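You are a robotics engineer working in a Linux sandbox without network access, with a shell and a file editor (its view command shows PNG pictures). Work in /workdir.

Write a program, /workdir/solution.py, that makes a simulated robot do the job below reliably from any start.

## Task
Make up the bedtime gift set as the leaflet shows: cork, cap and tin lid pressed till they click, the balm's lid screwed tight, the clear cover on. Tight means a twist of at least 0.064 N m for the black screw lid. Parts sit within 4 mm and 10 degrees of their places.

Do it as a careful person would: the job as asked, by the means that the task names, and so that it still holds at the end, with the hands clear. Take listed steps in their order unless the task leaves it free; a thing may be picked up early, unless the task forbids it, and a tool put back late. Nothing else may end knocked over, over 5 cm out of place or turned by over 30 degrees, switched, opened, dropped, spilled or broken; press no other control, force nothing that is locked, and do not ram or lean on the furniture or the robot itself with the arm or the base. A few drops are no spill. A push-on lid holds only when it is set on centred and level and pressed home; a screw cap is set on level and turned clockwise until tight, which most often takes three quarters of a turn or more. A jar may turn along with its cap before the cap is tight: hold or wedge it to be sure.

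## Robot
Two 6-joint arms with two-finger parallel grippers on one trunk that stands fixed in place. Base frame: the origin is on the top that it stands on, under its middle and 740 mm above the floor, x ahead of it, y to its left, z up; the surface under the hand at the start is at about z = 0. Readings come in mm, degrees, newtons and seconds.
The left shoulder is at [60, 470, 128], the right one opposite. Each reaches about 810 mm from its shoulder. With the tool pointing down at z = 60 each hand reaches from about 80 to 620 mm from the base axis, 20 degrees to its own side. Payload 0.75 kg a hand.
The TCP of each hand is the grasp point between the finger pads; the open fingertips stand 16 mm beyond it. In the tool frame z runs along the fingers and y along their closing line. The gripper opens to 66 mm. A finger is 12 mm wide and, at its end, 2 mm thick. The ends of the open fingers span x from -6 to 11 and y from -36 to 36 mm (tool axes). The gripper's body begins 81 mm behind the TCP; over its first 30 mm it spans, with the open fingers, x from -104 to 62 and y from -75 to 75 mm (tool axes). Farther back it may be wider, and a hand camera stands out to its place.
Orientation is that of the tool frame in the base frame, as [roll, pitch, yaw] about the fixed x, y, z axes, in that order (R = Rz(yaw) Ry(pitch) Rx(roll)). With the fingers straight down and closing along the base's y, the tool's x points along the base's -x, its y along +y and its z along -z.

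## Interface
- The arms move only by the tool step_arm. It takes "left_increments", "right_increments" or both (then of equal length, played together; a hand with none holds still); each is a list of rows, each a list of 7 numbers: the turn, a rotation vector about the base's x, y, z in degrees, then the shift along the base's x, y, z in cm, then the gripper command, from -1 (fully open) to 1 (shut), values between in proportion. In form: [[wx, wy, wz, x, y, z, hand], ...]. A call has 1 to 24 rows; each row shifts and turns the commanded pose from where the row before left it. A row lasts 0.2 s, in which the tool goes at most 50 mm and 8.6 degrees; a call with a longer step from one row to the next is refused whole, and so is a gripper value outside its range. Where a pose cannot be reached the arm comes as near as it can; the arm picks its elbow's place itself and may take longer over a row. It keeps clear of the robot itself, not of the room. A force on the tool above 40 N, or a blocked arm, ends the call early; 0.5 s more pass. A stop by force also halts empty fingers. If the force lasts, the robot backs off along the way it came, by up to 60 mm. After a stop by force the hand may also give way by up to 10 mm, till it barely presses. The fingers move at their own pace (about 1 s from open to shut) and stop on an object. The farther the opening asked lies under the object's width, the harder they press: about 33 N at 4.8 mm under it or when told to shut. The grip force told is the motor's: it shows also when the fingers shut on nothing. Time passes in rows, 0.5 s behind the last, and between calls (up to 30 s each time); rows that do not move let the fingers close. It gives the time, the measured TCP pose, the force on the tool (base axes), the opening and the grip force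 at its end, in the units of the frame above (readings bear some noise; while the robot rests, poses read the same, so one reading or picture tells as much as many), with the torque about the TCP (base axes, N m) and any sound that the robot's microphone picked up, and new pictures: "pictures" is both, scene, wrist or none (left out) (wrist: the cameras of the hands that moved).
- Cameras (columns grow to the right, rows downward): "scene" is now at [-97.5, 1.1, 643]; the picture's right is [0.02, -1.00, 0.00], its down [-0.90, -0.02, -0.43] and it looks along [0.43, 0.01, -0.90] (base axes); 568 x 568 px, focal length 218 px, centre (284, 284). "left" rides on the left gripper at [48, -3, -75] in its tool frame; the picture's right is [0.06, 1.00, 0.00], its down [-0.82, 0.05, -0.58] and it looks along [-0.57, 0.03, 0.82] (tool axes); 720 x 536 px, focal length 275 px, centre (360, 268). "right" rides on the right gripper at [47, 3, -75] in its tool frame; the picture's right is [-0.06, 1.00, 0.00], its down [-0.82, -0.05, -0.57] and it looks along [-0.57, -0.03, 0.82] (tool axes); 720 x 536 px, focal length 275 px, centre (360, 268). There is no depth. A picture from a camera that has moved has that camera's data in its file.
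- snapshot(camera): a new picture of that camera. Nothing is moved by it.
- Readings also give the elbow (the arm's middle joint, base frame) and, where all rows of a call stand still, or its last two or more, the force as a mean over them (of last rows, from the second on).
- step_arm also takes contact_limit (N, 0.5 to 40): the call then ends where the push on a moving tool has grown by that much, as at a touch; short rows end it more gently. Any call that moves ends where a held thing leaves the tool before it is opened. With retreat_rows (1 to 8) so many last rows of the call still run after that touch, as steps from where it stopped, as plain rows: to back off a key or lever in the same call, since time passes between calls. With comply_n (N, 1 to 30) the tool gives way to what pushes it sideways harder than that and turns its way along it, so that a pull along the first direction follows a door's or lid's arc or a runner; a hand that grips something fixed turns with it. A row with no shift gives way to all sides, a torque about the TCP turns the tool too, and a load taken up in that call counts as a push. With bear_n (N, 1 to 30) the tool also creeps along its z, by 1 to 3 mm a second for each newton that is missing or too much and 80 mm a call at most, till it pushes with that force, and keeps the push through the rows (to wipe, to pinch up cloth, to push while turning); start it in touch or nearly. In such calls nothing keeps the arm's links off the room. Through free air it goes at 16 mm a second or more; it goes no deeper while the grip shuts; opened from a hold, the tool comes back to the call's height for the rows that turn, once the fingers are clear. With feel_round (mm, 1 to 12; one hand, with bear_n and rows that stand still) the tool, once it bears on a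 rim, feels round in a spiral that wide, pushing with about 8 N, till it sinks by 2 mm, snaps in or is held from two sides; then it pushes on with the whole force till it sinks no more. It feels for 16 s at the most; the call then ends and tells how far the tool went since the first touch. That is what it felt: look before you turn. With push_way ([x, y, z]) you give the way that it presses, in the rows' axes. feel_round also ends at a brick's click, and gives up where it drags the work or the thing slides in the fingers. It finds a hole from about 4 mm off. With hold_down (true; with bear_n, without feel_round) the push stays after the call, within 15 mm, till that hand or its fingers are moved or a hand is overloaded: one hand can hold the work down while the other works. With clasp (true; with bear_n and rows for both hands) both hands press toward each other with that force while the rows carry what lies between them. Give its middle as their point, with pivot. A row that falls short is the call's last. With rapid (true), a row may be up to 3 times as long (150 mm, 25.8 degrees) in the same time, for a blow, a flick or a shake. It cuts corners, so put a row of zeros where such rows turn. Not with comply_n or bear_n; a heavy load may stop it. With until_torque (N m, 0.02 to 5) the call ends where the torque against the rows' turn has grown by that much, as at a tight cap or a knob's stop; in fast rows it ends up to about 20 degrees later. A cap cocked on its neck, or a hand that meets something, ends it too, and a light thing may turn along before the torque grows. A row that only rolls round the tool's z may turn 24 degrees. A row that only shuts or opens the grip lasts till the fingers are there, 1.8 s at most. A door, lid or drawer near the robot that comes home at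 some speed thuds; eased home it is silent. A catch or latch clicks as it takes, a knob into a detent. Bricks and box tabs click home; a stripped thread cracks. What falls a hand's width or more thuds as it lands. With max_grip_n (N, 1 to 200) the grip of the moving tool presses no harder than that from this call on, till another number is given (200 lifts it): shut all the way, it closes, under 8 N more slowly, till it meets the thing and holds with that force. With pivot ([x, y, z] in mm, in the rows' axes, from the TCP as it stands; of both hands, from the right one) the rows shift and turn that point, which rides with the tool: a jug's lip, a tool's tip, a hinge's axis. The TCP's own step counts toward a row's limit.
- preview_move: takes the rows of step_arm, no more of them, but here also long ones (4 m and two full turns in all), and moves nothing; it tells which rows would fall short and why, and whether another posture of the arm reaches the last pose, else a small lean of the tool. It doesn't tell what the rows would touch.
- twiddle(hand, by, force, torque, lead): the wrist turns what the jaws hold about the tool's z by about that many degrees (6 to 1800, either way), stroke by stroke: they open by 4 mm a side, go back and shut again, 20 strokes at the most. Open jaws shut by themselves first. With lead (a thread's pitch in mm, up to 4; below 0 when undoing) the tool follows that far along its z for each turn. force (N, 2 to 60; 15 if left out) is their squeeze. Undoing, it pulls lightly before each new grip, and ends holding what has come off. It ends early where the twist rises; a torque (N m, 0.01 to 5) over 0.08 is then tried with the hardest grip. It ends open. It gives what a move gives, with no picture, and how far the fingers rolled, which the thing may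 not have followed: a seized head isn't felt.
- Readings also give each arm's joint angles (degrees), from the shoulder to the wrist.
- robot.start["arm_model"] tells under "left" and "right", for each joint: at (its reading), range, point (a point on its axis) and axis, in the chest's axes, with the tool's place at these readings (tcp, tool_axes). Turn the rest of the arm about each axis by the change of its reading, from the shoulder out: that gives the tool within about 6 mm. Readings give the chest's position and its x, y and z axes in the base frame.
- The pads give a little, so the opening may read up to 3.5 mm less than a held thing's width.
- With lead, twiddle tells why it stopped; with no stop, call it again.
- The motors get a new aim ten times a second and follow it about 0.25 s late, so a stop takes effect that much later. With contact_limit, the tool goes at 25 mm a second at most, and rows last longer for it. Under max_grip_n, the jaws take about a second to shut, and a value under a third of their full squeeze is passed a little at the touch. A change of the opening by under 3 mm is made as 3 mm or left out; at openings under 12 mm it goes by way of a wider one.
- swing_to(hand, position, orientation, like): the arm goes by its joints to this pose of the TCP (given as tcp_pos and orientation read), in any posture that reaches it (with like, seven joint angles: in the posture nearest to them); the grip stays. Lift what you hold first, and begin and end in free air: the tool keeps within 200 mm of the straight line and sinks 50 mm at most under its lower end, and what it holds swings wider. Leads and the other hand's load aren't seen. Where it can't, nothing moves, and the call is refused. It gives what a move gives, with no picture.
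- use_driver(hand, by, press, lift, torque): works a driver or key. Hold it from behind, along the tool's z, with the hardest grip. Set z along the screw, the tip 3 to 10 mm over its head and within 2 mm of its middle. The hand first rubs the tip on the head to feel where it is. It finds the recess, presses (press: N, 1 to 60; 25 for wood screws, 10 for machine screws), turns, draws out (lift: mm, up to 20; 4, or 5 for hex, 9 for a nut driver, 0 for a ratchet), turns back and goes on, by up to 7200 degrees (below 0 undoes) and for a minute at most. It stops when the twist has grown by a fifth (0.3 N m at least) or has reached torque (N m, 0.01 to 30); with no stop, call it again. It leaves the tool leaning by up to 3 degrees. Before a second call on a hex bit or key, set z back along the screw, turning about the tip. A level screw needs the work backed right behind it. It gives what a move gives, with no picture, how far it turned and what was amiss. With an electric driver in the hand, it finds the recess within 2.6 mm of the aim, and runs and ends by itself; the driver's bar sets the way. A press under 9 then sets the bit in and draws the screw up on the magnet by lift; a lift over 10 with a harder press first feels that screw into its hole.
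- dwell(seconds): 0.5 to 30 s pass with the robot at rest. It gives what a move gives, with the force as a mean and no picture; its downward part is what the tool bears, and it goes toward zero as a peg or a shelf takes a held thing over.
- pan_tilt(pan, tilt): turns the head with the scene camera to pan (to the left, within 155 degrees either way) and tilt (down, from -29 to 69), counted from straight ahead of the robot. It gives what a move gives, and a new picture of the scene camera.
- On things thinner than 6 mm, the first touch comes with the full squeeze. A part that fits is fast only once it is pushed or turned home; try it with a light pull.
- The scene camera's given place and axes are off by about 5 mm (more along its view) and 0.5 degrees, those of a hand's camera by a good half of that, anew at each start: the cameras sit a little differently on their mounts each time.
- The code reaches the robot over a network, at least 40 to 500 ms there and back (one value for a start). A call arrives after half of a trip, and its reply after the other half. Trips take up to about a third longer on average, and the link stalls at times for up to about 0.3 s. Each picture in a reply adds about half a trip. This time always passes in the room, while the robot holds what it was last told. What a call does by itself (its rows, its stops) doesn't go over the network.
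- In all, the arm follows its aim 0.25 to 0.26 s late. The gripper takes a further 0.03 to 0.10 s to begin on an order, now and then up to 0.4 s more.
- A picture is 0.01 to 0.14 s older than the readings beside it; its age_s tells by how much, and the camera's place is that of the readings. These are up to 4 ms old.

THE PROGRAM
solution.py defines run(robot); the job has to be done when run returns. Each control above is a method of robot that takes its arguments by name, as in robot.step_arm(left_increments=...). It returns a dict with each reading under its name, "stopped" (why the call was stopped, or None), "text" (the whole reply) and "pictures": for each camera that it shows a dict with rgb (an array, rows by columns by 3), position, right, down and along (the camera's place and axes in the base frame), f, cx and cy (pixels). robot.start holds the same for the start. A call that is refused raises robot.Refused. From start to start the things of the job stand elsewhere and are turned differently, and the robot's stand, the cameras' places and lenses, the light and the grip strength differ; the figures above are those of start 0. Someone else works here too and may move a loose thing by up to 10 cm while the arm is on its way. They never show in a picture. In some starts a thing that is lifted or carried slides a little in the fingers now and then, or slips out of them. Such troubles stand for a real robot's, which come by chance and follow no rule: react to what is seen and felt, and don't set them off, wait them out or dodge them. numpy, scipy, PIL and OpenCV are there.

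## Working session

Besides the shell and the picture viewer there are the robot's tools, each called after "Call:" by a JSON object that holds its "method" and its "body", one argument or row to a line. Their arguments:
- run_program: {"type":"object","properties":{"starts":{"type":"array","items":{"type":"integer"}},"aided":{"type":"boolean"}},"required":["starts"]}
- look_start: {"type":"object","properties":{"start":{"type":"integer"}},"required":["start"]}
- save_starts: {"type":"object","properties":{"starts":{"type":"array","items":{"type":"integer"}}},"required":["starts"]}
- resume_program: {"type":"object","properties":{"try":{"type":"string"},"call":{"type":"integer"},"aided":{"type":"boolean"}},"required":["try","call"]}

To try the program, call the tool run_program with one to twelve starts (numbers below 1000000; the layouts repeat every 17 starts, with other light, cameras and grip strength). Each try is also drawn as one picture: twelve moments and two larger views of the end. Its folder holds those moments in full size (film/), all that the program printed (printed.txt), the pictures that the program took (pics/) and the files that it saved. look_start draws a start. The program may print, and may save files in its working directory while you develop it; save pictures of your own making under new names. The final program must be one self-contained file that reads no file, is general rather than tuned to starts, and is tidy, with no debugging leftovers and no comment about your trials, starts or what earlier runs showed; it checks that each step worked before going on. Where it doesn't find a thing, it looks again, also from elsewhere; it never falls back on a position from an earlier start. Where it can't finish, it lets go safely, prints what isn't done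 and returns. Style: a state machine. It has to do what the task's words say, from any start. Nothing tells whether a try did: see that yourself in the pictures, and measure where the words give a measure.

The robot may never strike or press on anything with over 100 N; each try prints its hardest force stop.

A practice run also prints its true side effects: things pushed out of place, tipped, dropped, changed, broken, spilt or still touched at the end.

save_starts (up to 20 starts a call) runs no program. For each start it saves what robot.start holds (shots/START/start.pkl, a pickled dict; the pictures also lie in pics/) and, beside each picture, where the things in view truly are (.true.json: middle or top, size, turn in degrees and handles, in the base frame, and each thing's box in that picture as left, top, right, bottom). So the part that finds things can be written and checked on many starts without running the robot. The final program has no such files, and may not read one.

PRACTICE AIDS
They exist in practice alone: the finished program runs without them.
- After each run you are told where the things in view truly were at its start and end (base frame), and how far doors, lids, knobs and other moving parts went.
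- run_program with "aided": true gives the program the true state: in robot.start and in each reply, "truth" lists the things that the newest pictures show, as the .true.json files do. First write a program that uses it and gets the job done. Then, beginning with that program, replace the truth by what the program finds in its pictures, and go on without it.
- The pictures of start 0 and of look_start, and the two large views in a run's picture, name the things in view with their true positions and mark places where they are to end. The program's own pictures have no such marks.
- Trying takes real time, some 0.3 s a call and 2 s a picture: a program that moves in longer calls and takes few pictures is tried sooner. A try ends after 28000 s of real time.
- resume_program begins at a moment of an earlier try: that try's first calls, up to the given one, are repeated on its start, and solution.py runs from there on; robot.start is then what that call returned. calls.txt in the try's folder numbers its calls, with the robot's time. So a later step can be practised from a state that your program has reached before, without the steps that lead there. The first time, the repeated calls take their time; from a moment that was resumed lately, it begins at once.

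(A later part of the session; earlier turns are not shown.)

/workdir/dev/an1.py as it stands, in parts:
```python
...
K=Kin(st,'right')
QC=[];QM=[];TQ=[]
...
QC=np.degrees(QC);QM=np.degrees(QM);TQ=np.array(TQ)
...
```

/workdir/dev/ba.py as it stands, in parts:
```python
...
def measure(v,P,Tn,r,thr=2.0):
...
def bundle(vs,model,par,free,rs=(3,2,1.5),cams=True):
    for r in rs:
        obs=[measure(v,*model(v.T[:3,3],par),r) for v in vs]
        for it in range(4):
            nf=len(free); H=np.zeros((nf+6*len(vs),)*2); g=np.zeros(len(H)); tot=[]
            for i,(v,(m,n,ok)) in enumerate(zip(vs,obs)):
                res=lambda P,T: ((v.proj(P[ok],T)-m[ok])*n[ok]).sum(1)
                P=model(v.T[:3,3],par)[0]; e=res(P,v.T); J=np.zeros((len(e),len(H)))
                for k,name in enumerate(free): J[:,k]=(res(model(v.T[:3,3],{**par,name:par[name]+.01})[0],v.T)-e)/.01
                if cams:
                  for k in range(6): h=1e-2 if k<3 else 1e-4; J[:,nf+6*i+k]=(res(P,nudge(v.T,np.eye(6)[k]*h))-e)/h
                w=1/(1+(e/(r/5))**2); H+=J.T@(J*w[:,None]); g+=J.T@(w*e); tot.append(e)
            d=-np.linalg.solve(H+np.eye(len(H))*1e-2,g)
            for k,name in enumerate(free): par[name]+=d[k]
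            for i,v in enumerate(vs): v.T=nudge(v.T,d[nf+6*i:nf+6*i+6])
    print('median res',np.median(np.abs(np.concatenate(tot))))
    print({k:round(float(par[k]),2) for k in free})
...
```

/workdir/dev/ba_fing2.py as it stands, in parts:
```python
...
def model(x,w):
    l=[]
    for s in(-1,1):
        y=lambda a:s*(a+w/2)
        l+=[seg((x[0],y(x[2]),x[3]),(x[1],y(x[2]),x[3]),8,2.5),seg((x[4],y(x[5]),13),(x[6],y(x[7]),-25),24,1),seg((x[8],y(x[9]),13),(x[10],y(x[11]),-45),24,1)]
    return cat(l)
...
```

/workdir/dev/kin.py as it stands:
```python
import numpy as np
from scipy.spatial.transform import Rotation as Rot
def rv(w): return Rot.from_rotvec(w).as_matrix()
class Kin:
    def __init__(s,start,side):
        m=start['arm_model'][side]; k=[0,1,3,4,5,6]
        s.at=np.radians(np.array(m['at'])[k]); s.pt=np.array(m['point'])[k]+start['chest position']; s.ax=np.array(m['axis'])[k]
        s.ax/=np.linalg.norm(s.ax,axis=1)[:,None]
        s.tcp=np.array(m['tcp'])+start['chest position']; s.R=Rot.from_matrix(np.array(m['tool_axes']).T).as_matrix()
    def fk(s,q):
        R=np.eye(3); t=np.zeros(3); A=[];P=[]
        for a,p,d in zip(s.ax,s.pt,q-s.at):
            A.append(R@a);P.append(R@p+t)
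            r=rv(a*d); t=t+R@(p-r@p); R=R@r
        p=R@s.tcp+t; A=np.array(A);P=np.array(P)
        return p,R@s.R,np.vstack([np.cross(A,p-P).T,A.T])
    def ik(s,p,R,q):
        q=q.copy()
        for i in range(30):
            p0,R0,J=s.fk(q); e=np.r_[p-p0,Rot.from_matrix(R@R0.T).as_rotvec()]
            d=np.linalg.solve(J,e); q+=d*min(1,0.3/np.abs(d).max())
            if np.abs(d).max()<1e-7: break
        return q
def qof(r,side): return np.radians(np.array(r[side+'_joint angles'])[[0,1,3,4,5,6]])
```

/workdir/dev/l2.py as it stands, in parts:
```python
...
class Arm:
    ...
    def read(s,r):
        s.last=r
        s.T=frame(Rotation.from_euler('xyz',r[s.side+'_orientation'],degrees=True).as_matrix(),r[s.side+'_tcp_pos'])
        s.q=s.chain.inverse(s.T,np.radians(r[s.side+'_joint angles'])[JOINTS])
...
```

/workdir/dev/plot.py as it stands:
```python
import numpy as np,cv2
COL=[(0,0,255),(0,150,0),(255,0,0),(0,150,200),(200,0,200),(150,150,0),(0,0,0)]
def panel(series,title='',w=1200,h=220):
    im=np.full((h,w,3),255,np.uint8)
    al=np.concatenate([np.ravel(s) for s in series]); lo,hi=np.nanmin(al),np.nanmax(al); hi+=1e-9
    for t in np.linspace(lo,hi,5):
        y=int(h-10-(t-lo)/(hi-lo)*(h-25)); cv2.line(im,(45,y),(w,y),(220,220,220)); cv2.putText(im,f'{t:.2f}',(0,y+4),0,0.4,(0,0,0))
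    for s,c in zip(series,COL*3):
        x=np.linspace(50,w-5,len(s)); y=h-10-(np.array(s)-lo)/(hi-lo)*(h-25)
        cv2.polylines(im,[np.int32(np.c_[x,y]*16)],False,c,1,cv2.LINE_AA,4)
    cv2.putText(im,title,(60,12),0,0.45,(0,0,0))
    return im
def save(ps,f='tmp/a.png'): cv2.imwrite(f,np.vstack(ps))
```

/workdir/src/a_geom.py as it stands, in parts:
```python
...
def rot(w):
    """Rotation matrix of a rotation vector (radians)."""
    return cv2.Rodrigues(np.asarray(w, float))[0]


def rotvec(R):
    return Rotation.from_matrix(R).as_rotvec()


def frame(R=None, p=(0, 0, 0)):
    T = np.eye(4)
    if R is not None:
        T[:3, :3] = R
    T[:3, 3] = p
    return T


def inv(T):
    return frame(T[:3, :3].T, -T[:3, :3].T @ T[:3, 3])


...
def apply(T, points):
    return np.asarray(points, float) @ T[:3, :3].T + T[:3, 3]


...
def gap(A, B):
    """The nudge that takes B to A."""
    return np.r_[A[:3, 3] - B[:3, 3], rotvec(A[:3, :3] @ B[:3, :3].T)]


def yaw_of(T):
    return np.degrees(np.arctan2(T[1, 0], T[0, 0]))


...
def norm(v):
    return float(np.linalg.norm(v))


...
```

View /workdir/tmp/a.png

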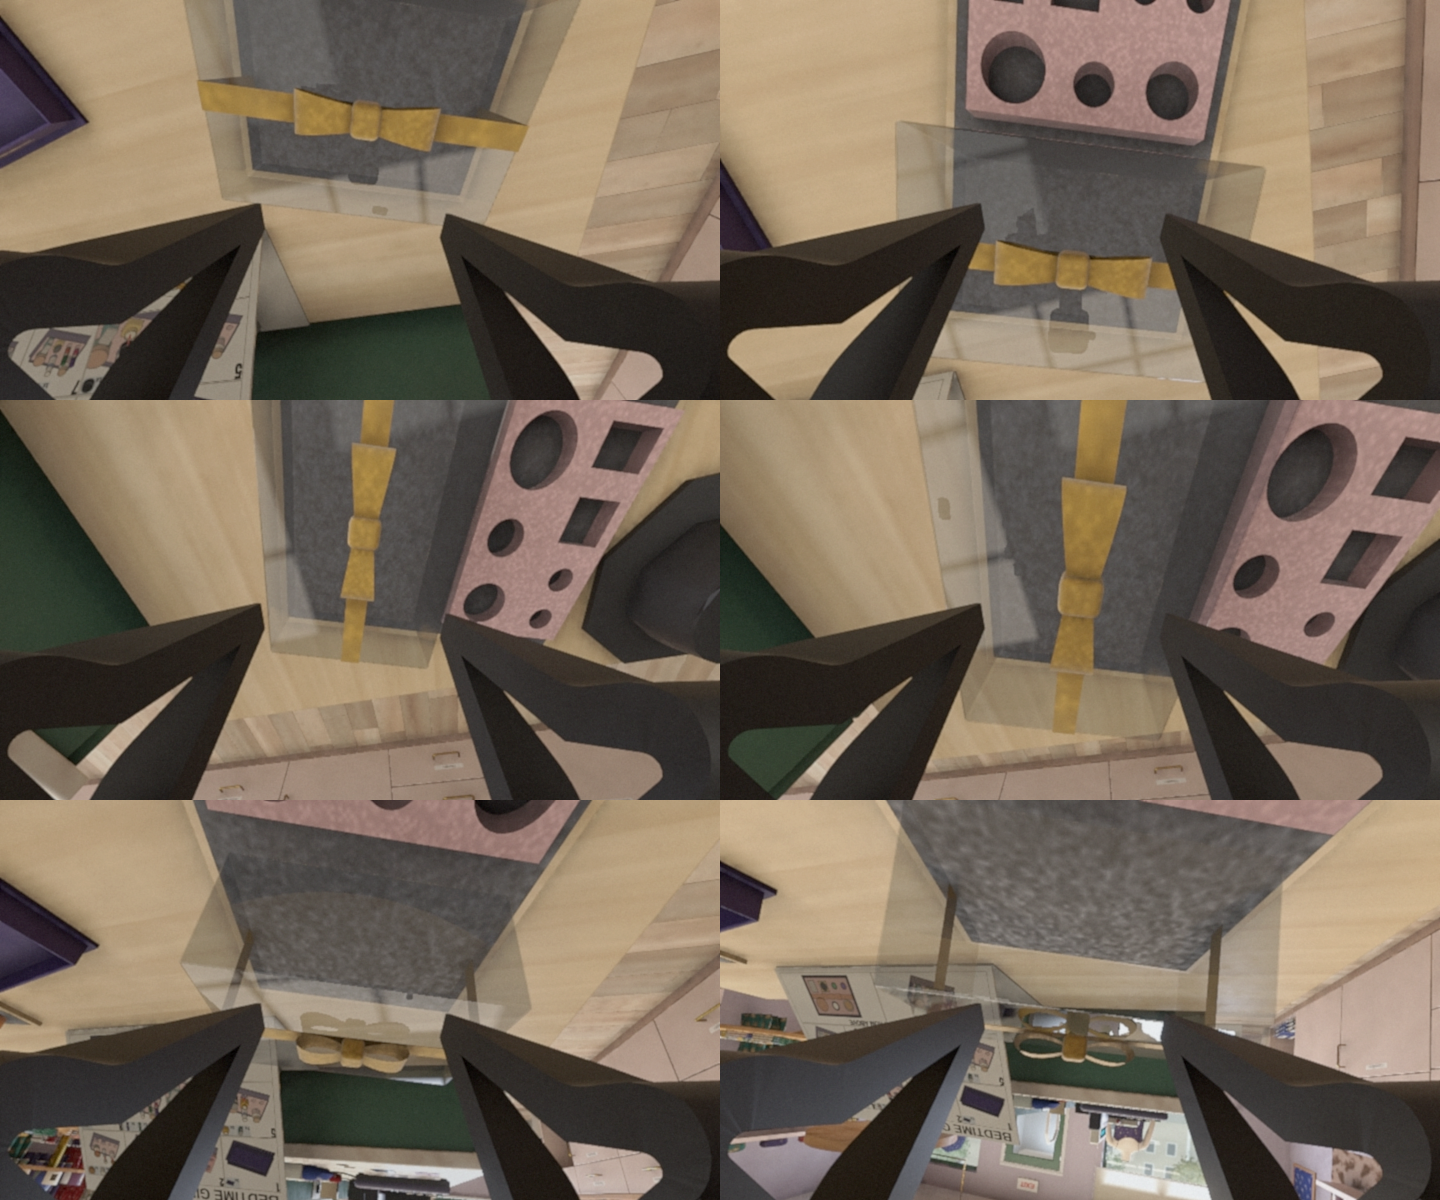

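```bash
cd /workdir/dev; python - <<'E'
s=open('ba.py').read()
s=s.replace("obs=[measure(v,*model(v.T[:3,3],par),r) for v in vs]","obs=[measure(v,*model(v.T[:3,3],par),r) for v in vs]; eyes=[v.T[:3,3].copy() for v in vs]")
s=s.replace("P=model(v.T[:3,3],par)[0]; e=res","P=model(eyes[i],par)[0]; e=res").replace("res(model(v.T[:3,3],{**par","res(model(eyes[i],{**par")
open('ba.py','w').write(s)
E
python ba_box.py
```

```text
median res 0.2709236019685175
{'t': 5.61, 'oa': 136.5, 'ob': 206.6, 'ia': 130.75, 'ib': 200.51, 'h': 33.66, 'f': 6.05}
[np.float64(0.17), np.float64(0.22), np.float64(0.21), np.float64(0.33), np.float64(0.28), np.float64(0.27), np.float64(0.52), np.float64(0.14), np.float64(0.23), np.float64(0.2), np.float64(0.2), np.float64(0.17), np.float64(0.23), np.float64(0.32), np.float64(0.2), np.float64(0.12), np.float64(0.17), np.float64(0.25), np.float64(0.37), np.float64(0.11), np.float64(0.52), np.float64(0.17), np.float64(0.23), np.float64(0.16), np.float64(0.28), np.float64(0.18), np.float64(0.59), np.float64(0.1)]
median res 0.16255714873124202
{'t': 5.5, 'oa': 136.44, 'ob': 206.69, 'ia': 130.12, 'ib': 200.05, 'h': 33.61, 'f': 6.56}
[np.float64(0.14), np.float64(0.18), np.float64(0.15), np.float64(0.26), np.float64(0.14), np.float64(0.25), np.float64(0.52), np.float64(0.08), np.float64(0.1), np.float64(0.12), np.float64(0.12), np.float64(0.09), np.float64(0.09), np.float64(0.09), np.float64(0.19), np.float64(0.07), np.float64(0.11), np.float64(0.18), np.float64(0.3), np.float64(0.1), np.float64(0.44), np.float64(0.11), np.float64(0.22), np.float64(0.11), np.float64(0.16), np.float64(0.11), np.float64(0.57), np.float64(0.12)]
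median res 0.14392461048968336
{'t': 5.4, 'oa': 136.41, 'ob': 206.58, 'ia': 130.0, 'ib': 199.88, 'h': 33.56, 'f': 6.59}
[np.float64(0.15), np.float64(0.18), np.float64(0.16), np.float64(0.27), np.float64(0.14), np.float64(0.23), np.float64(0.45), np.float64(0.08), np.float64(0.09), np.float64(0.1), np.float64(0.1), np.float64(0.09), np.float64(0.09), np.float64(0.07), np.float64(0.19), np.float64(0.07), np.float64(0.1), np.float64(0.13), np.float64(0.31), np.float64(0.12), np.float64(0.41), np.float64(0.1), np.float64(0.24), np.float64(0.11), np.float64(0.18), np.float64(0.1), np.float64(0.55), np.float64(0.12)]
```

View /workdir/tmp/a.png

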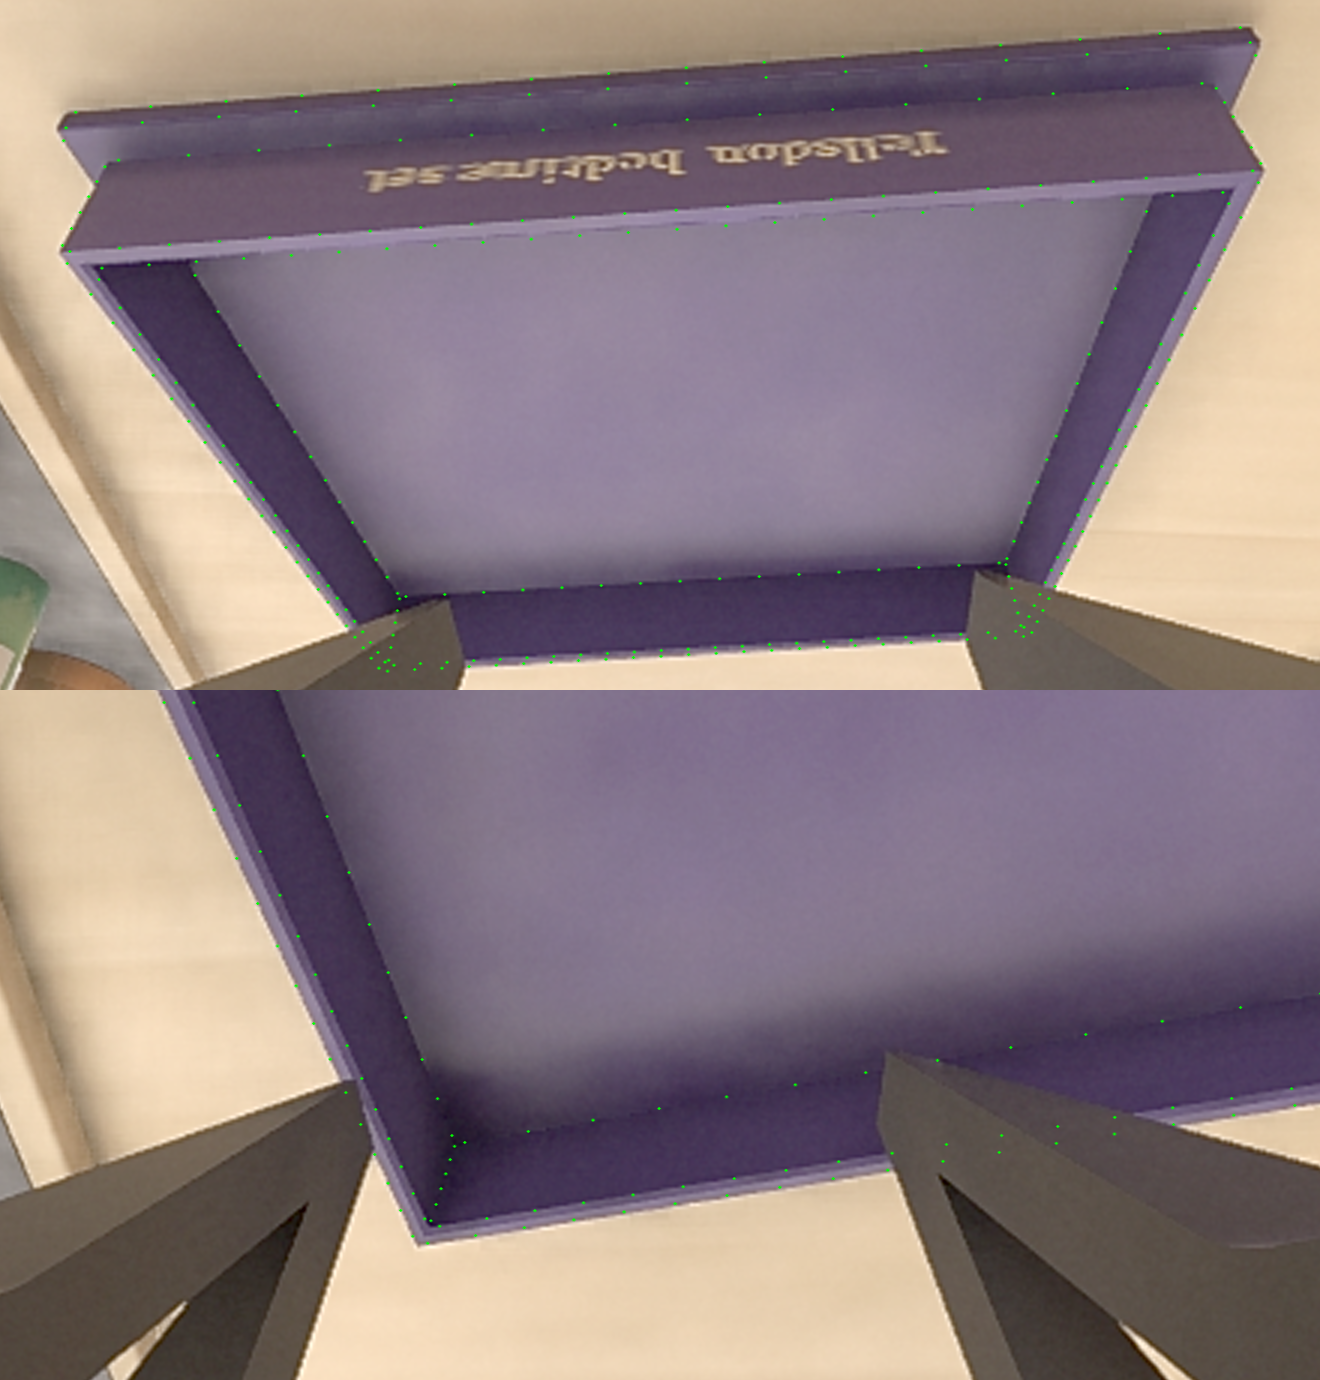

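```bash
cd /workdir
cat solution.py | sed -n 95,200p; ls runs/005_start0 runs/007_start0 runs/008_start0; cat dev/an9.py; cat dev/an1.py
```

```text
    def inverse(self, goal, q):
        q = q.copy()
        for _ in range(40):
            T, J = self.forward(q)
            d = np.linalg.lstsq(J, gap(goal, T), rcond=1e-7)[0]
            size = np.abs(d).max()
            q += d * min(1.0, 0.25 / max(size, 1e-9))
            if size < 1e-6:
                break
        return q
class Arm:
    def __init__(s,robot,side):
        s.robot=robot; s.side=side; s.chain=Chain(robot.start,side); s.g=-1.
        s.read(robot.start); s.cmd=s.T.copy(); s.qc=s.q.copy()
        w=np.radians([.2,1.3,.65,.25,.3,.22]); s.lag={1:w.copy(),-1:-w}
        s.hist=[]
    def read(s,r):
        s.last=r
        s.T=frame(Rotation.from_euler('xyz',r[s.side+'_orientation'],degrees=True).as_matrix(),r[s.side+'_tcp_pos'])
        s.q=s.chain.inverse(s.T,np.radians(r[s.side+'_joint angles'])[JOINTS])
    def go(s,goal,speed=30,hold=1,g=None,**kw):
        if g is not None: s.g=g
        d=gap(goal,s.T); n=max(1,int(np.ceil(max(norm(d[:3])/speed,np.degrees(norm(d[3:]))/5))))
        q=s.q.copy(); q0=q.copy(); qd=q.copy(); qc=s.qc.copy(); rows=[]; way=np.zeros(6); run=np.zeros(6)
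        for i in range(1,n+1):
            qd=s.chain.inverse(nudge(s.T,d*i/n),qd)
            for j in range(6):
                if abs(qd[j]-q[j])>np.radians(0.04):
                    w=1 if qd[j]>q[j] else -1
                    run[j]=abs(qd[j]-q[j])+(run[j] if w==way[j] else 0)
                    way[j]=w; qc[j]=qd[j]+s.lag[w][j]; q[j]=qd[j]
            T=s.chain.forward(qc)[0]; e=gap(T,s.cmd); s.cmd=T
            k=int(np.ceil(max(norm(e[:3])/48,np.degrees(norm(e[3:]))/8.4,1e-3)))
            rows+=[[*map(float,np.degrees(e[3:])/k),*map(float,e[:3]/10/k),s.g]]*k
        rows+=[[0,0,0,0,0,0,s.g]]*hold
        s.qc=qc
        while rows:
            k=dict(kw)
            if len(rows)>24: k.pop('pictures',None)
            s.read(s.robot.step_arm(**{s.side+'_increments':rows[:24]},**k)); rows=rows[24:]
        lag=s.qc-s.q
        for j in range(6):
            if way[j]:
                w=int(way[j]); old=s.lag[w][j]
                s.lag[w][j]+=0.6*(lag[j]-old)
        s.hist.append((goal,s.T,q0,qd,s.q.copy(),s.qc.copy(),way,run))
        return s.last
    def reach(s,goal,tol=0.6,**kw):
        for i in range(4):
            s.go(goal,**kw)
            if norm(gap(goal,s.T)[:3])<tol: break
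def run(robot):
    L=Arm(robot,'left'); R=Arm(robot,'right')
    y=robot.start['right_tcp_pos'][1]; mode={-313:0,-195:1,-255:2,-369:3}[round(y)]
    log=[]; rng=np.random.default_rng(1); W=np.radians([.2,1.3,.65,.25,.3,.22]); e=np.eye(6); rad=np.radians
    def play(qs,hold=1):
        rows=[]
        for q in qs:
            R.qc=q; T=R.chain.forward(q)[0]; d=gap(T,R.cmd); R.cmd=T
            rows.append([*map(float,np.degrees(d[3:])),*map(float,d[:3]/10),-1])
        R.read(robot.step_arm(right_increments=rows+[[0,0,0,0,0,0,-1]]*hold))
    L.go(shift(*L.T[:2,3],260)@DOWN); L.go(shift(300,400,260)@DOWN)
    if mode==0: open('prev.txt','w').write(str(robot.preview_move(right_increments=[[0,0,0,1,0,0,-1],[0,0,0,0,60,0,-1]])))
    goal=shift(310,0,150)@turn('z',75)@turn('y',-15)@DOWN
    R.go(shift(0,0,60)@goal); R.go(goal)
    def dither(c,j1=0):
        return [c+rad([.45,j1,1.1,.5,.7,.5])*a for a in (1,-.8,.6,-.4)]+[c]
    way=np.array([1,0,1,1,-1,1])
    for trial in range(10):
        R.go(shift(0,0,25)@goal); R.go(goal)
        tip=lambda: apply(R.T,[0,0,0])+[0,0,0]
        want=tip()+np.r_[rng.uniform(-2,2,2),0]
        c=R.qc-W*R.hist[-1][6]*np.array([1,0,1,1,1,1]); errs=[]
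        if mode==2: play(dither(c))
        if mode==1: c=c+W*way; play([c-way*(2*W+rad(.4)),c-way*W,c])
        push=W.copy()
        for it in range(5):
            err=(want-tip())[:2]; errs.append(err)
            J=R.chain.forward(R.q)[1]
            d=np.zeros(6); d[[0,4]]=np.linalg.solve(J[:2][:,[0,4]],err)
            if mode==0:
                s=np.sign(d)*(np.abs(d)>rad(.02)); q0=R.q.copy(); b=c+d+s*push
                play([b,b,c+d]); mv=R.q-q0; c=c+mv*(np.abs(s)>0)
                push=np.clip(push+0.5*s*(d-mv),0,3*W)
            if mode==1: c=c+d*.8; play([c-way*(2*W+rad(.4)),c-way*W,c])
            if mode==2: c=c+d*.8; play(dither(c))
            if mode==3:
                d=np.linalg.solve(J,np.r_[err,0,0,0,0]); c=R.qc+d; play([c])
        errs.append((want-tip())[:2])
        p0=tip(); J=R.chain.forward(R.q)[1]; c=R.qc.copy(); ds=[]
        for k in range(2):
            d=e[1]*rad(.45) if mode!=3 else np.linalg.solve(J,np.r_[0,0,-4,0,0,0])
            play([c+d*.5,c+d]); c=R.qc.copy(); m=tip()-p0
            ds.append(np.r_[m[:2]-(J[:2,1]/J[2,1]*m[2] if mode!=3 else 0),m[2]])
        log.append((np.array(errs),np.array(ds)))
    pickle.dump(log,open('log.pkl','wb'))
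runs/005_start0:
calls.txt
film
film.png
log.pkl
pics
printed.txt
solution.py

runs/007_start0:
calls.txt
film
film.png
log.pkl
pics
printed.txt
solution.py

runs/008_start0:
calls.txt
film
film.png
log.pkl
pics
prev.txt
printed.txt
solution.py
from ba import *
np.set_printoptions(precision=1)
for s in range(4):
    print('mode',s)
    for e,d in pickle.load(open(f'runs/008_start{s}/log.pkl','rb')): print(np.linalg.norm(e,axis=1),'drift',np.linalg.norm(d[:,:2],axis=1),'dz',d[:,2])
import pickle,sys,numpy as np
sys.path.insert(0,'dev')
from lib1 import *
from plot import *
log=pickle.load(open('runs/005_start0/log.pkl','rb'))[1:]
st=pickle.load(open('shots/0/start.pkl','rb'))
c=np.array(st['right_tcp_pos']); Rc=rpy(st['right_orientation'])
C=[];P=[];W=[];WC=[];J=[];F=[]
for s,dp,dR,r in log:
    c=c+dp
    if dR is not None: Rc=dR@Rc
    C.append(c);P.append(r['right_tcp_pos']);J.append(r['right_joint angles']);F.append(r['right_force'])
    W.append(Rot.from_matrix(rpy(r['right_orientation'])@DOWN.T).as_rotvec(degrees=True)); WC.append(Rot.from_matrix(Rc@DOWN.T).as_rotvec(degrees=True))
C,P,W,WC,J,F=map(np.array,(C,P,W,WC,J,F))
o=np.array([320,-73,120])
save([panel(list((C-o)[1:].T),'cmd'),panel(list((P-o)[1:].T),'meas'),panel(list((P-C)[1:].T),'err'),panel(list((W-WC)[1:].T),'rot err'),panel(list(F[1:].T),'F')])
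from kin import *
K=Kin(st,'right')
QC=[];QM=[];TQ=[]
for i,(s,dp,dR,r) in enumerate(log):
    q=qof(r,'right')
    QC.append(K.ik(C[i],rv(np.radians(WC[i]))@DOWN,q)); QM.append(q)
    p,R,Jc=K.fk(q); TQ.append(Jc.T@np.r_[np.array(r['right_force'])/1000,r['right_wrist_torque']])
    if i%60==0: print(p-P[i],np.degrees(q))
QC=np.degrees(QC);QM=np.degrees(QM);TQ=np.array(TQ)
ps=[]
for j in range(6):
    c=QC[1:,j]-QC[1,j]
    ps.append(panel([(QM-QC)[1:,j],c/np.abs(c).max()*0.5]+([TQ[1:,j]/8] if j in(0,1,2) else []),f'j{j} err; cmd scale {np.abs(c).max():.1f}',h=170))
save(ps)
```

```bash
cd /workdir; cat > dev/an12.py <<'E'
exec(open('dev/an1.py').read().split("ps=[]")[0].replace("save([panel","([panel").replace("if i%60==0","if 0"))
E=np.radians(QC-QM)
for j in range(6):
    ok=np.arange(len(E))>3
    A=np.c_[E[ok,j],np.ones(ok.sum()),np.radians(QM[ok][:,1:3]-QM[ok][:,1:3].mean(0))]
    x,res,_,_=np.linalg.lstsq(A,TQ[ok,j],rcond=None)
    print(j,np.round(x,3),'rms',np.sqrt(res/ok.sum()),'std',TQ[ok,j].std(),'zero at',np.degrees(-x[1]/x[0]))
print(QM.mean(0))
E
python dev/an12.py
```

```text
0 [-60.845  -0.298   0.142  -0.109] rms [0.24659765] std 0.2959463761187128 zero at -0.2806471204008158
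1 [24.58   0.457 -6.079  6.617] rms [1.40510813] std 1.4559386403842927 zero at -1.0657466047231827
2 [-386.512   -5.043   -7.207   -9.73 ] rms [1.26371657] std 3.5436602207614794 zero at -0.7476260949462695
3 [ 4.391 -0.035  0.765  0.259] rms [0.12786903] std 0.12976794952650753 zero at 0.4616597111782889
4 [311.425  -1.648  -9.167  -4.264] rms [1.3421331] std 2.066579795976092 zero at 0.30315148880431786
5 [-5.489 -0.028  0.184  0.019] rms [0.0240857] std 0.03224499128101037 zero at -0.29464282982299117
[56.99959514 25.64817814 77.15587045 -0.33279352 78.29676113 56.8708502 ]
```

```bash
cd /workdir; cat >> dev/an12.py <<'E'
save([panel([np.degrees(E[1:,j]-E[1:,j].mean())/np.degrees(E[5:,j].std()),-(TQ[1:,j]-TQ[1:,j].mean())/TQ[:,j].std()],f'j{j} E std {np.degrees(E[5:,j].std()):.2f} tq std {TQ[:,j].std():.2f}',h=150) for j in range(6)]+[panel(list(F[1:].T),'F',h=150),panel(list(np.array([r['right_wrist_torque'] for *_,r in log]).T),'T',h=150)])
E
python dev/an12.py >/dev/null; cat dev/plot.py
```

```text
import numpy as np,cv2
COL=[(0,0,255),(0,150,0),(255,0,0),(0,150,200),(200,0,200),(150,150,0),(0,0,0)]
def panel(series,title='',w=1200,h=220):
    im=np.full((h,w,3),255,np.uint8)
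    al=np.concatenate([np.ravel(s) for s in series]); lo,hi=np.nanmin(al),np.nanmax(al); hi+=1e-9
    for t in np.linspace(lo,hi,5):
        y=int(h-10-(t-lo)/(hi-lo)*(h-25)); cv2.line(im,(45,y),(w,y),(220,220,220)); cv2.putText(im,f'{t:.2f}',(0,y+4),0,0.4,(0,0,0))
    for s,c in zip(series,COL*3):
        x=np.linspace(50,w-5,len(s)); y=h-10-(np.array(s)-lo)/(hi-lo)*(h-25)
        cv2.polylines(im,[np.int32(np.c_[x,y]*16)],False,c,1,cv2.LINE_AA,4)
    cv2.putText(im,title,(60,12),0,0.45,(0,0,0))
    return im
def save(ps,f='tmp/a.png'): cv2.imwrite(f,np.vstack(ps))
```

View /workdir/tmp/a.png

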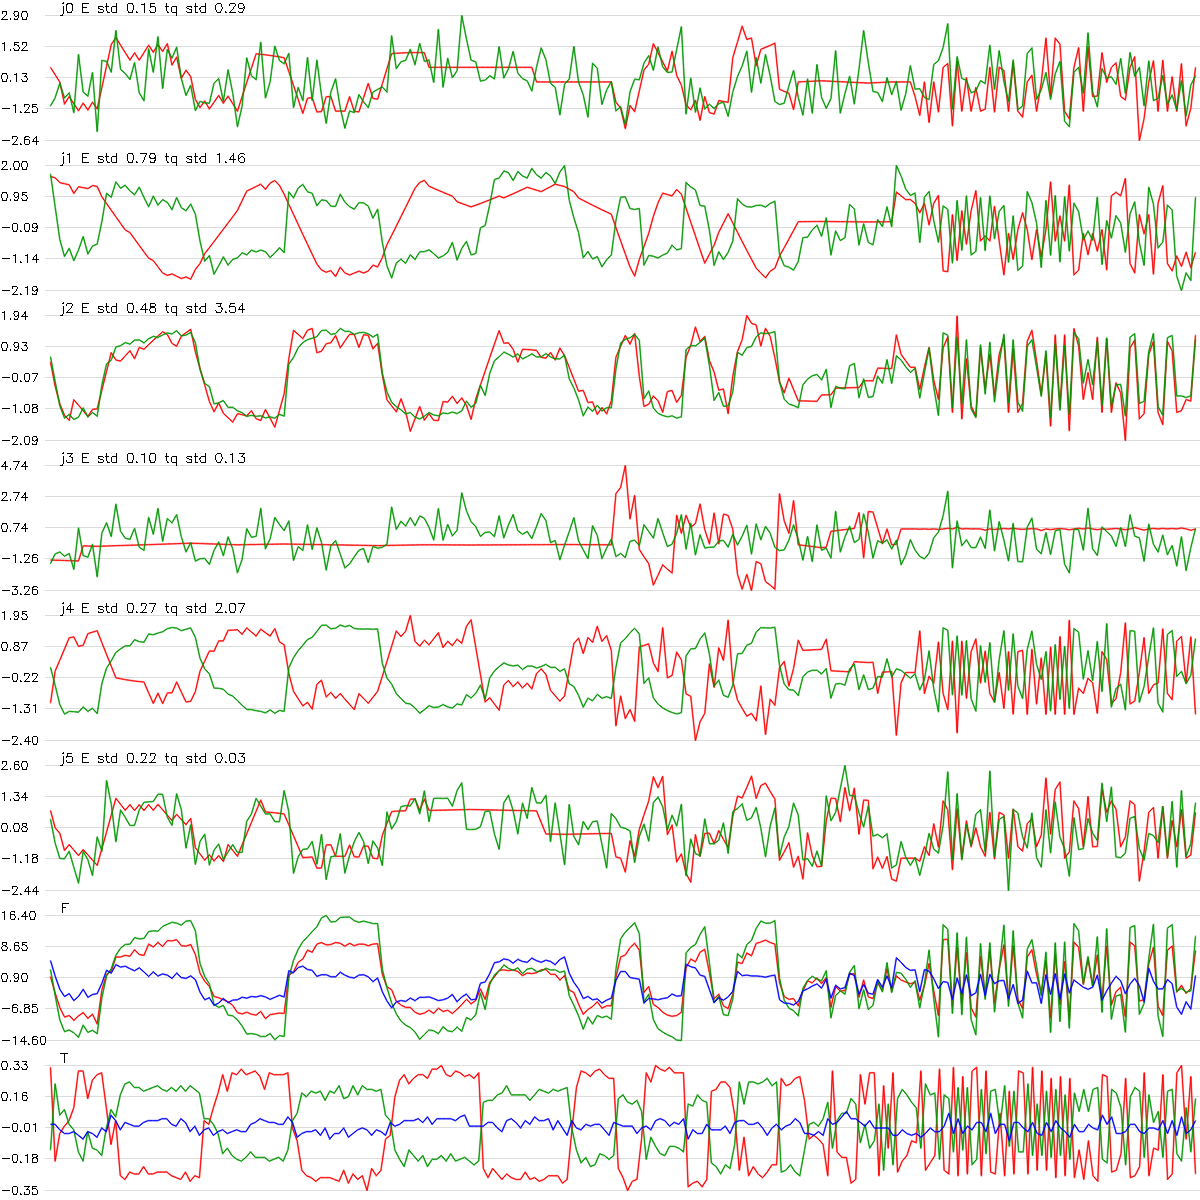

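```bash
cd /workdir; cat > dev/an12.py <<'E'
exec(open('dev/an1.py').read().split("ps=[]")[0].replace("save([panel","([panel").replace("if i%60==0","if 0"))
E=np.radians(QC-QM)
for L in (0,200):
  TQ=[]
  for i,(s,dp,dR,r) in enumerate(log):
    p,R,Jc=K.fk(qof(r,'right')); Fo=np.array(r['right_force'])/1000
    TQ.append(Jc.T@np.r_[Fo,np.array(r['right_wrist_torque'])+np.cross(-R[:,2]*L,Fo)])
  TQ=np.array(TQ)
  for j in range(6):
    ok=np.arange(len(E))>3
    A=np.c_[E[ok,j],np.ones(ok.sum())]
    x,res,_,_=np.linalg.lstsq(A,TQ[ok,j],rcond=None)
    print(L,j,np.round(x,3),'rms',np.sqrt(res/ok.sum()),'std',TQ[ok,j].std(),'zero at',np.degrees(-x[1]/x[0]))
E
python dev/an12.py
```

```text
0 0 [-60.792  -0.298] rms [0.24663683] std 0.2959463761187128 zero at -0.2806620310541661
0 1 [20.928  0.439] rms [1.42660082] std 1.4559386403842927 zero at -1.2018624382493996
0 2 [-390.705   -5.099] rms [1.32651692] std 3.5436602207614794 zero at -0.7477922688615928
0 3 [ 8.062 -0.069] rms [0.12896031] std 0.12976794952650753 zero at 0.48815968397438353
0 4 [324.226  -1.713] rms [1.36320492] std 2.066579795976092 zero at 0.3027321011920106
0 5 [-5.598 -0.029] rms [0.02433038] std 0.03224499128101037 zero at -0.2952160978423328
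200 0 [-62.426  -0.306] rms [0.24430857] std 0.29647764301231355 zero at -0.2810786053212209
200 1 [-110.701   -0.133] rms [0.3378899] std 1.5748793479569843 zero at -0.06897958818826681
200 2 [-144.333   -1.734] rms [0.50759673] std 1.3157631280005644 zero at -0.6883229374216197
200 3 [-7.832  0.082] rms [0.03501314] std 0.037724639830811625 zero at 0.5977457757740242
200 4 [-53.78    0.301] rms [0.16289798] std 0.30481119747637936 zero at 0.320450442944226
200 5 [-5.585 -0.029] rms [0.02448079] std 0.03232504993362307 zero at -0.2945775359664782
```

```bash
cd /workdir
cat dev/ba_fing2.py; python - <<'E'
import pickle
s=pickle.load(open('shots/0/start.pkl','rb'))
print({k:v for k,v in s.items() if k not in('pictures','text')})
print({k:(v if k!='rgb' else v.shape) for k,v in s['pictures']['scene'].items()})
E
```

```text
from ba_fing import *
groups=[]
for s in range(17):
    st=pickle.load(open(f'shots/{s}/start.pkl','rb'))
    for side in('left','right'): groups.append([mk(st['pictures'][side],side,66.)])
for s in (0,2):
    log=pickle.load(open(f'runs/006_start{s}/log.pkl','rb'))[0]
    groups[2*s+1]+=[mk(r['pictures']['right'],'right',l['right_grip_width']) for sd,t,r,l in log if t=='grip' and l['right_grip_width']>10]
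x=np.array([7,-4,0,16, 8.3,4,16,20.3, -3.8,0.4,-24.6,6.1],float)
def model(x,w):
    l=[]
    for s in(-1,1):
        y=lambda a:s*(a+w/2)
        l+=[seg((x[0],y(x[2]),x[3]),(x[1],y(x[2]),x[3]),8,2.5),seg((x[4],y(x[5]),13),(x[6],y(x[7]),-25),24,1),seg((x[8],y(x[9]),13),(x[10],y(x[11]),-45),24,1)]
    return cat(l)
def meas(v,P,Tn,r):
    uv,n,ok=normals(v,P,Tn); s,d,c=profile(v,uv,n,r)
    sg=np.repeat([1,1,-1,-1,-1,1],[8,24,24]*2)
    return measure(v,P,Tn,r,4)
D=np.zeros((len(groups),6))
for gi,g in enumerate(groups):
    v=g[0]; coarse(v,*model(x,v.w),r=24,rolls=(0,)); 
    u=v.proj(np.array([[0,0,16.]]))[0]; T=v.T.copy()
    o=least_squares(lambda d: np.r_[(v.proj(model(x,66)[0][[0,7,56,63]],nudge(v.T0,np.r_[d,0,0,0]))-v.proj(model(x,66)[0][[0,7,56,63]],T)).ravel(),d*.1],np.zeros(3)); D[gi,:3]=o.x
for r in (10,6,4,3,2,2):
    obs=[]
    for g,d in zip(groups,D):
        for v in g: v.T=nudge(v.T0,d)
        obs.append([meas(v,*model(x,v.w),r) for v in g])
    for it in range(4):
        n=12+D.size; H=np.zeros((n,n)); b=np.zeros(n); al=[]
        for gi,(g,ob) in enumerate(zip(groups,obs)):
            for v,(m,nn,ok) in zip(g,ob):
                f=lambda x,d:((v.proj(model(x,v.w)[0][ok],nudge(v.T0,d))-m[ok])*nn[ok]).sum(1)
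                e=f(x,D[gi]); J=np.zeros((len(e),n))
                for k in range(12): J[:,k]=(f(x+np.eye(12)[k]*.01,D[gi])-e)/.01
                for k in range(6): h=.01 if k<3 else 1e-4; J[:,12+6*gi+k]=(f(x,D[gi]+np.eye(6)[k]*h)-e)/h
                w=1/(1+(e/(r/5))**2)/(r/3)**2; H+=J.T@(J*w[:,None]); b+=J.T@(w*e); al.append(e)
        pw=np.r_[np.array([1e9,1e9,1,1,1,1,1,1,1,1,1,1])*.01,np.tile(1/np.r_[[2.]*3,[np.radians(.3)]*3]**2,len(D))]
        pv=np.r_[np.zeros(12),D.ravel()]
        d=-np.linalg.solve(H+np.diag(pw),b+pw*pv); x+=d[:12]; D+=d[12:].reshape(-1,6)
    print(r,np.median(np.abs(np.concatenate(al))),x)
print(np.c_[D[:,:3],np.degrees(D[:,3:])][:6]); print(D[:,:3].std(0),np.degrees(D[:,3:]).std(0))
print([round(float(np.median(np.abs(e))),2) for e in al])
for g,d in zip(groups,D):
    for v in g: v.T=nudge(v.T0,d)
cv2.imwrite('tmp/a.png',np.vstack([draw(v,model(x,v.w)[0],(100,180,620,470),2,.5) for v in (groups[0][0],groups[5][3])]))
{'stopped': None, 'time_s': 0.0, 'left_tcp_pos': [289.9, 5.2, 216.5], 'left_orientation': [179.2, -0.4, 179.9], 'left_force': [-0.5, 0.9, -0.7], 'left_wrist_torque': [-0.06, -0.03, 0.0], 'left_grip_width': 66.1, 'left_gripper_force': 0.0, 'left_joint angles': [63.7, 39.7, 0.0, 31.8, 0.0, 109.5, 63.5], 'left_elbow': [164.8, 256.8, 320.9], 'right_tcp_pos': [377.6, -313.2, 262.2], 'right_orientation': [-179.8, -0.3, -179.9], 'right_force': [-0.1, 0.8, 0.3], 'right_wrist_torque': [0.0, 0.03, 0.0], 'right_grip_width': 66.1, 'right_gripper_force': 0.0, 'right_joint angles': [26.3, -0.4, 0.0, 84.0, 0.0, 96.9, 26.1], 'right_elbow': [111.9, -444.0, 428.2], 'chest position': [0.1, -0.1, 128.0], 'chest axes': [[1.0, 0.0, 0.0], [0.0, 1.0, 0.0], [0.0, 0.0, 1.0]], 'head pan, tilt': [1.0, 64.8], 'arm_model': {'left': {'at': [63.7, 39.67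, 0.0, 31.8, 0.03, 109.45, 63.52], 'range': [[-175.0, 175.0], [-104.0, 70.0], [0.0, 0.0], [2.0, 178.0], [-175.0, 175.0], [-105.0, 126.0], [-175.0, 175.0]], 'point': [[60.0, 470.0, -48.0], [60.0, 470.0, 0.0], [60.0, 470.0, 0.0], [165.2, 257.2, 192.9], [249.2, 87.2, 256.5], [291.2, 2.2, 288.2], [290.4, 3.7, 183.5]], 'axis': [[0.0, 0.0, -1.0], [0.8965, 0.4431, 0.0], [0.0, 0.0, 0.0], [0.8965, 0.4431, 0.0], [-0.4202, 0.85, -0.3177], [0.8965, 0.4429, -0.0005], [0.0077, -0.0143, 0.9999]], 'slides': [False, False, False, False, False, False, False], 'tcp': [289.8, 5.1, 88.5], 'tool_axes': [[-1.0, 0.0025, 0.0069], [0.0026, 0.9999, 0.0143], [-0.0069, 0.0143, -0.9999]]}, 'right': {'at': [26.31, -0.38, 0.0, 83.98, -0.04, 96.85, 26.14], 'range': [[-175.0, 175.0], [-104.0, 70.0], [0.0, 0.0], [2.0, 178.0], [-175.0, 175.0], [-105.0, 126.0], [-175.0, 175.0]], 'point': [[60.0, -470.0, -48.0], [60.0, -470.0, 0.0], [60.0, -470.0, 0.0], [111.6, -444.5, 300.4], [289.8, -356.4, 322.7], [378.9, -312.4, 333.9], [378.2, -312.8, 229.2]], 'axis': [[0.0, 0.0, 1.0], [-0.4432, 0.8964, 0.0], [0.0, 0.0, 0.0], [-0.4432, 0.8964, 0.0], [0.8908, 0.4404, 0.1116], [-0.4431, 0.8965, -0.0007], [-0.0067, -0.0041, -1.0]], 'slides': [False, False, False, False, False, False, False], 'tcp': [377.6, -313.2, 134.2], 'tool_axes': [[-1.0, -0.002, 0.0059], [-0.002, 1.0, -0.0041], [-0.0059, -0.0041, -1.0]]}}}
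{'position': array([-97.5,   1.1, 643. ]), 'right': array([ 0.0181, -0.9998,  0.    ]), 'down': array([-0.9047, -0.0164, -0.4257]), 'along': array([ 0.4256,  0.0077, -0.9049]), 'f': 217.5, 'cx': 284.0, 'cy': 284.0, 'age_s': 0.048, 'rgb': (568, 568, 3)}
```

```bash
cd /workdir; python - <<'E'
s=open('src/a_geom.py').read()
s=s.replace('''def rotvec(R):
    return Rotation.from_matrix(R).as_rotvec()
''','''def rotvec(R):
    return Rotation.from_matrix(R).as_rotvec()


def skew(v):
    return np.array([[0, -v[2], v[1]], [v[2], 0, -v[0]], [-v[1], v[0], 0]])
''')
s=s.replace('''def yaw_of(T):''','''def moved(T, d):
    """T shifted by d[:3] and turned by d[3:], in its own axes."""
    return T @ frame(rot(d[3:]), d[:3])


def motion(A, B):
    """The move that takes B to A."""
    return gap(inv(B) @ A, np.eye(4))


def adjoint(T):
    """Takes a small move in the axes of T to the same move in the outer axes."""
    A = np.zeros((6, 6))
    A[:3, :3] = A[3:, 3:] = T[:3, :3]
    A[:3, 3:] = skew(T[:3, 3]) @ T[:3, :3]
    return A


def doubt(mm, degrees):
    """The covariance of a pose, from its spread along and about the three axes."""
    return np.diag(np.r_[np.ones(3) * mm, np.ones(3) * np.radians(degrees)] ** 2 + 1e-12)


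def yaw_of(T):''')
open('src/a_geom.py','w').write(s)
E
cat > src/c_belief.py <<'E'


# ---------------------------------------------------------------- what is known of all poses

JOINTS = [0, 1, 3, 4, 5, 6]


class Chain:
    """The kinematics of one arm."""

    def __init__(self, start, side):
        model = start["arm_model"][side]
        chest = frame(np.array(start["chest axes"]).T, start["chest position"])
        axes = np.array(model["axis"])[JOINTS] @ chest[:3, :3].T
        self.axes = axes / np.linalg.norm(axes, axis=1)[:, None]
        self.points = apply(chest, np.array(model["point"])[JOINTS])
        self.at = np.radians(model["at"])[JOINTS]
        self.limits = np.radians(model["range"])[JOINTS]
        self.tool = chest @ frame(rot(rotvec(np.array(model["tool_axes"]).T)), model["tcp"])
        self.shoulder, elbow, wrist = self.points[[1, 2, 4]]
        self.wrist = apply(inv(self.tool), wrist)
        self.span = norm(elbow - self.shoulder) + norm(wrist - elbow)

    def forward(self, q):
        """The tool's pose, and its gap per radian of each joint."""
        T, axes, points = np.eye(4), [], []
        for axis, point, angle in zip(self.axes, self.points, q - self.at):
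            axes.append(T[:3, :3] @ axis)
            points.append(apply(T, point))
            R = rot(axis * angle)
            T = T @ frame(R, point - R @ point)
        T = T @ self.tool
        axes = np.array(axes)
        return T, np.vstack([np.cross(axes, T[:3, 3] - np.array(points)).T, axes.T])

    def inverse(self, goal, q):
        """The joint angles near q that reach the goal, or None."""
        for _ in range(30):
            T, J = self.forward(q)
            step = np.linalg.lstsq(J, gap(goal, T), rcond=1e-7)[0]
            size = np.abs(step).max()
            q = q + step * min(1.0, 0.4 / max(size, 1e-9))
            if size < 2e-4:
                return q
        return None

    def stretch(self, goal):
        """How far the arm has to be stretched for the goal; 1 is straight."""
        return norm(apply(goal, self.wrist) - self.shoulder) / self.span


class Body:
    """Something whose pose on its parent (or in the base frame) is to be estimated."""

    def __init__(self, parent=None, value=None):
        self.parent, self.value = parent, value
        self.slot = None

    def pose(self):
        return self.parent.pose() @ self.value if self.parent else self.value

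    def twists(self):
        return adjoint(self.pose())

    def corrected(self, value, error):
        return moved(value, error)


class Joints(Body):
    """An arm's flange, whose value is the error of the joints' readings."""

    def __init__(self, chain):
        super().__init__(None, np.zeros(6))
        self.chain, self.q = chain, chain.at
        self.memory = None, None

    def forward(self):
        angles = self.q + self.value
        if not np.array_equal(angles, self.memory[0]):
            self.memory = angles, self.chain.forward(angles)
        return self.memory[1]

    def pose(self):
        return self.forward()[0]

    def twists(self):
        T, J = self.forward()
        return adjoint(frame(None, T[:3, 3])) @ J

    def corrected(self, value, error):
        return value + error


class Belief:
    """An iterated Kalman filter over a tree of bodies."""

    def __init__(self):
        self.bodies = []
        self.P = np.zeros((0, 0))

    def put(self, body, parent, value, covariance):
        """Gives the body a new place, forgetting what was known of it."""
        if body.slot is None:
            body.slot = slice(len(self.P), len(self.P) + 6)
            self.bodies.append(body)
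            self.P = np.pad(self.P, (0, 6))
        body.parent, body.value = parent, value
        self.P[body.slot, :] = self.P[:, body.slot] = 0
        self.P[body.slot, body.slot] = covariance
        return body

    def loosen(self, body, covariance):
        self.P[body.slot, body.slot] += covariance

    def fade(self, body, kept, covariance):
        """Lets a body that strays about its parent with that covariance stray anew."""
        body.value = moved(np.eye(4), kept * motion(body.value, np.eye(4)))
        self.P[body.slot, :] *= kept
        self.P[:, body.slot] *= kept
        self.loosen(body, (1 - kept ** 2) * covariance)

    def relation(self, body, other):
        """The pose of body on other, and its move per error of the state."""
        H = np.zeros((6, len(self.P)))
        for link, sign in ((body, 1), (other, -1)):
            while link:
                H[:, link.slot] += sign * link.twists()
                link = link.parent
        pose = body.pose()
        return inv(other.pose()) @ pose if other else pose, adjoint(inv(pose)) @ H

    def guess(self, body, other):
        """The pose of body on other, and its covariance."""
        pose, H = self.relation(body, other)
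        return pose, H @ self.P @ H.T + doubt(0, 0)

    def hand_over(self, body, parent):
        """From now on the body rides on another parent."""
        value, H = self.relation(body, parent)
        F = np.eye(len(self.P))
        F[body.slot] = H
        self.P = F @ self.P @ F.T
        body.parent, body.value = parent, value

    def observe(self, body, other, pose, information, pull=np.zeros(6)):
        """Takes in a measurement whose cost at moved(pose, d) is d'information d/2 - pull'd."""
        before = [b.value for b in self.bodies]
        error = np.zeros(len(self.P))
        for _ in range(3):
            now, H = self.relation(body, other)
            gain = self.P @ H.T @ np.linalg.inv(np.eye(6) + information @ H @ self.P @ H.T)
            error = gain @ (pull + information @ (H @ error - motion(now, pose)))
            for b, value in zip(self.bodies, before):
                b.value = b.corrected(value, error[b.slot])
        self.P -= gain @ information @ H @ self.P
        self.P = (self.P + self.P.T) / 2
E
cat > build.sh <<'E'
#!/bin/sh
# usage: build.sh [extra files]; concatenates src/*.py (and the extras) into solution.py
cd /workdir; cat src/*.py "$@" > solution.py
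E
chmod +x build.sh
```

```text
(no output)
```

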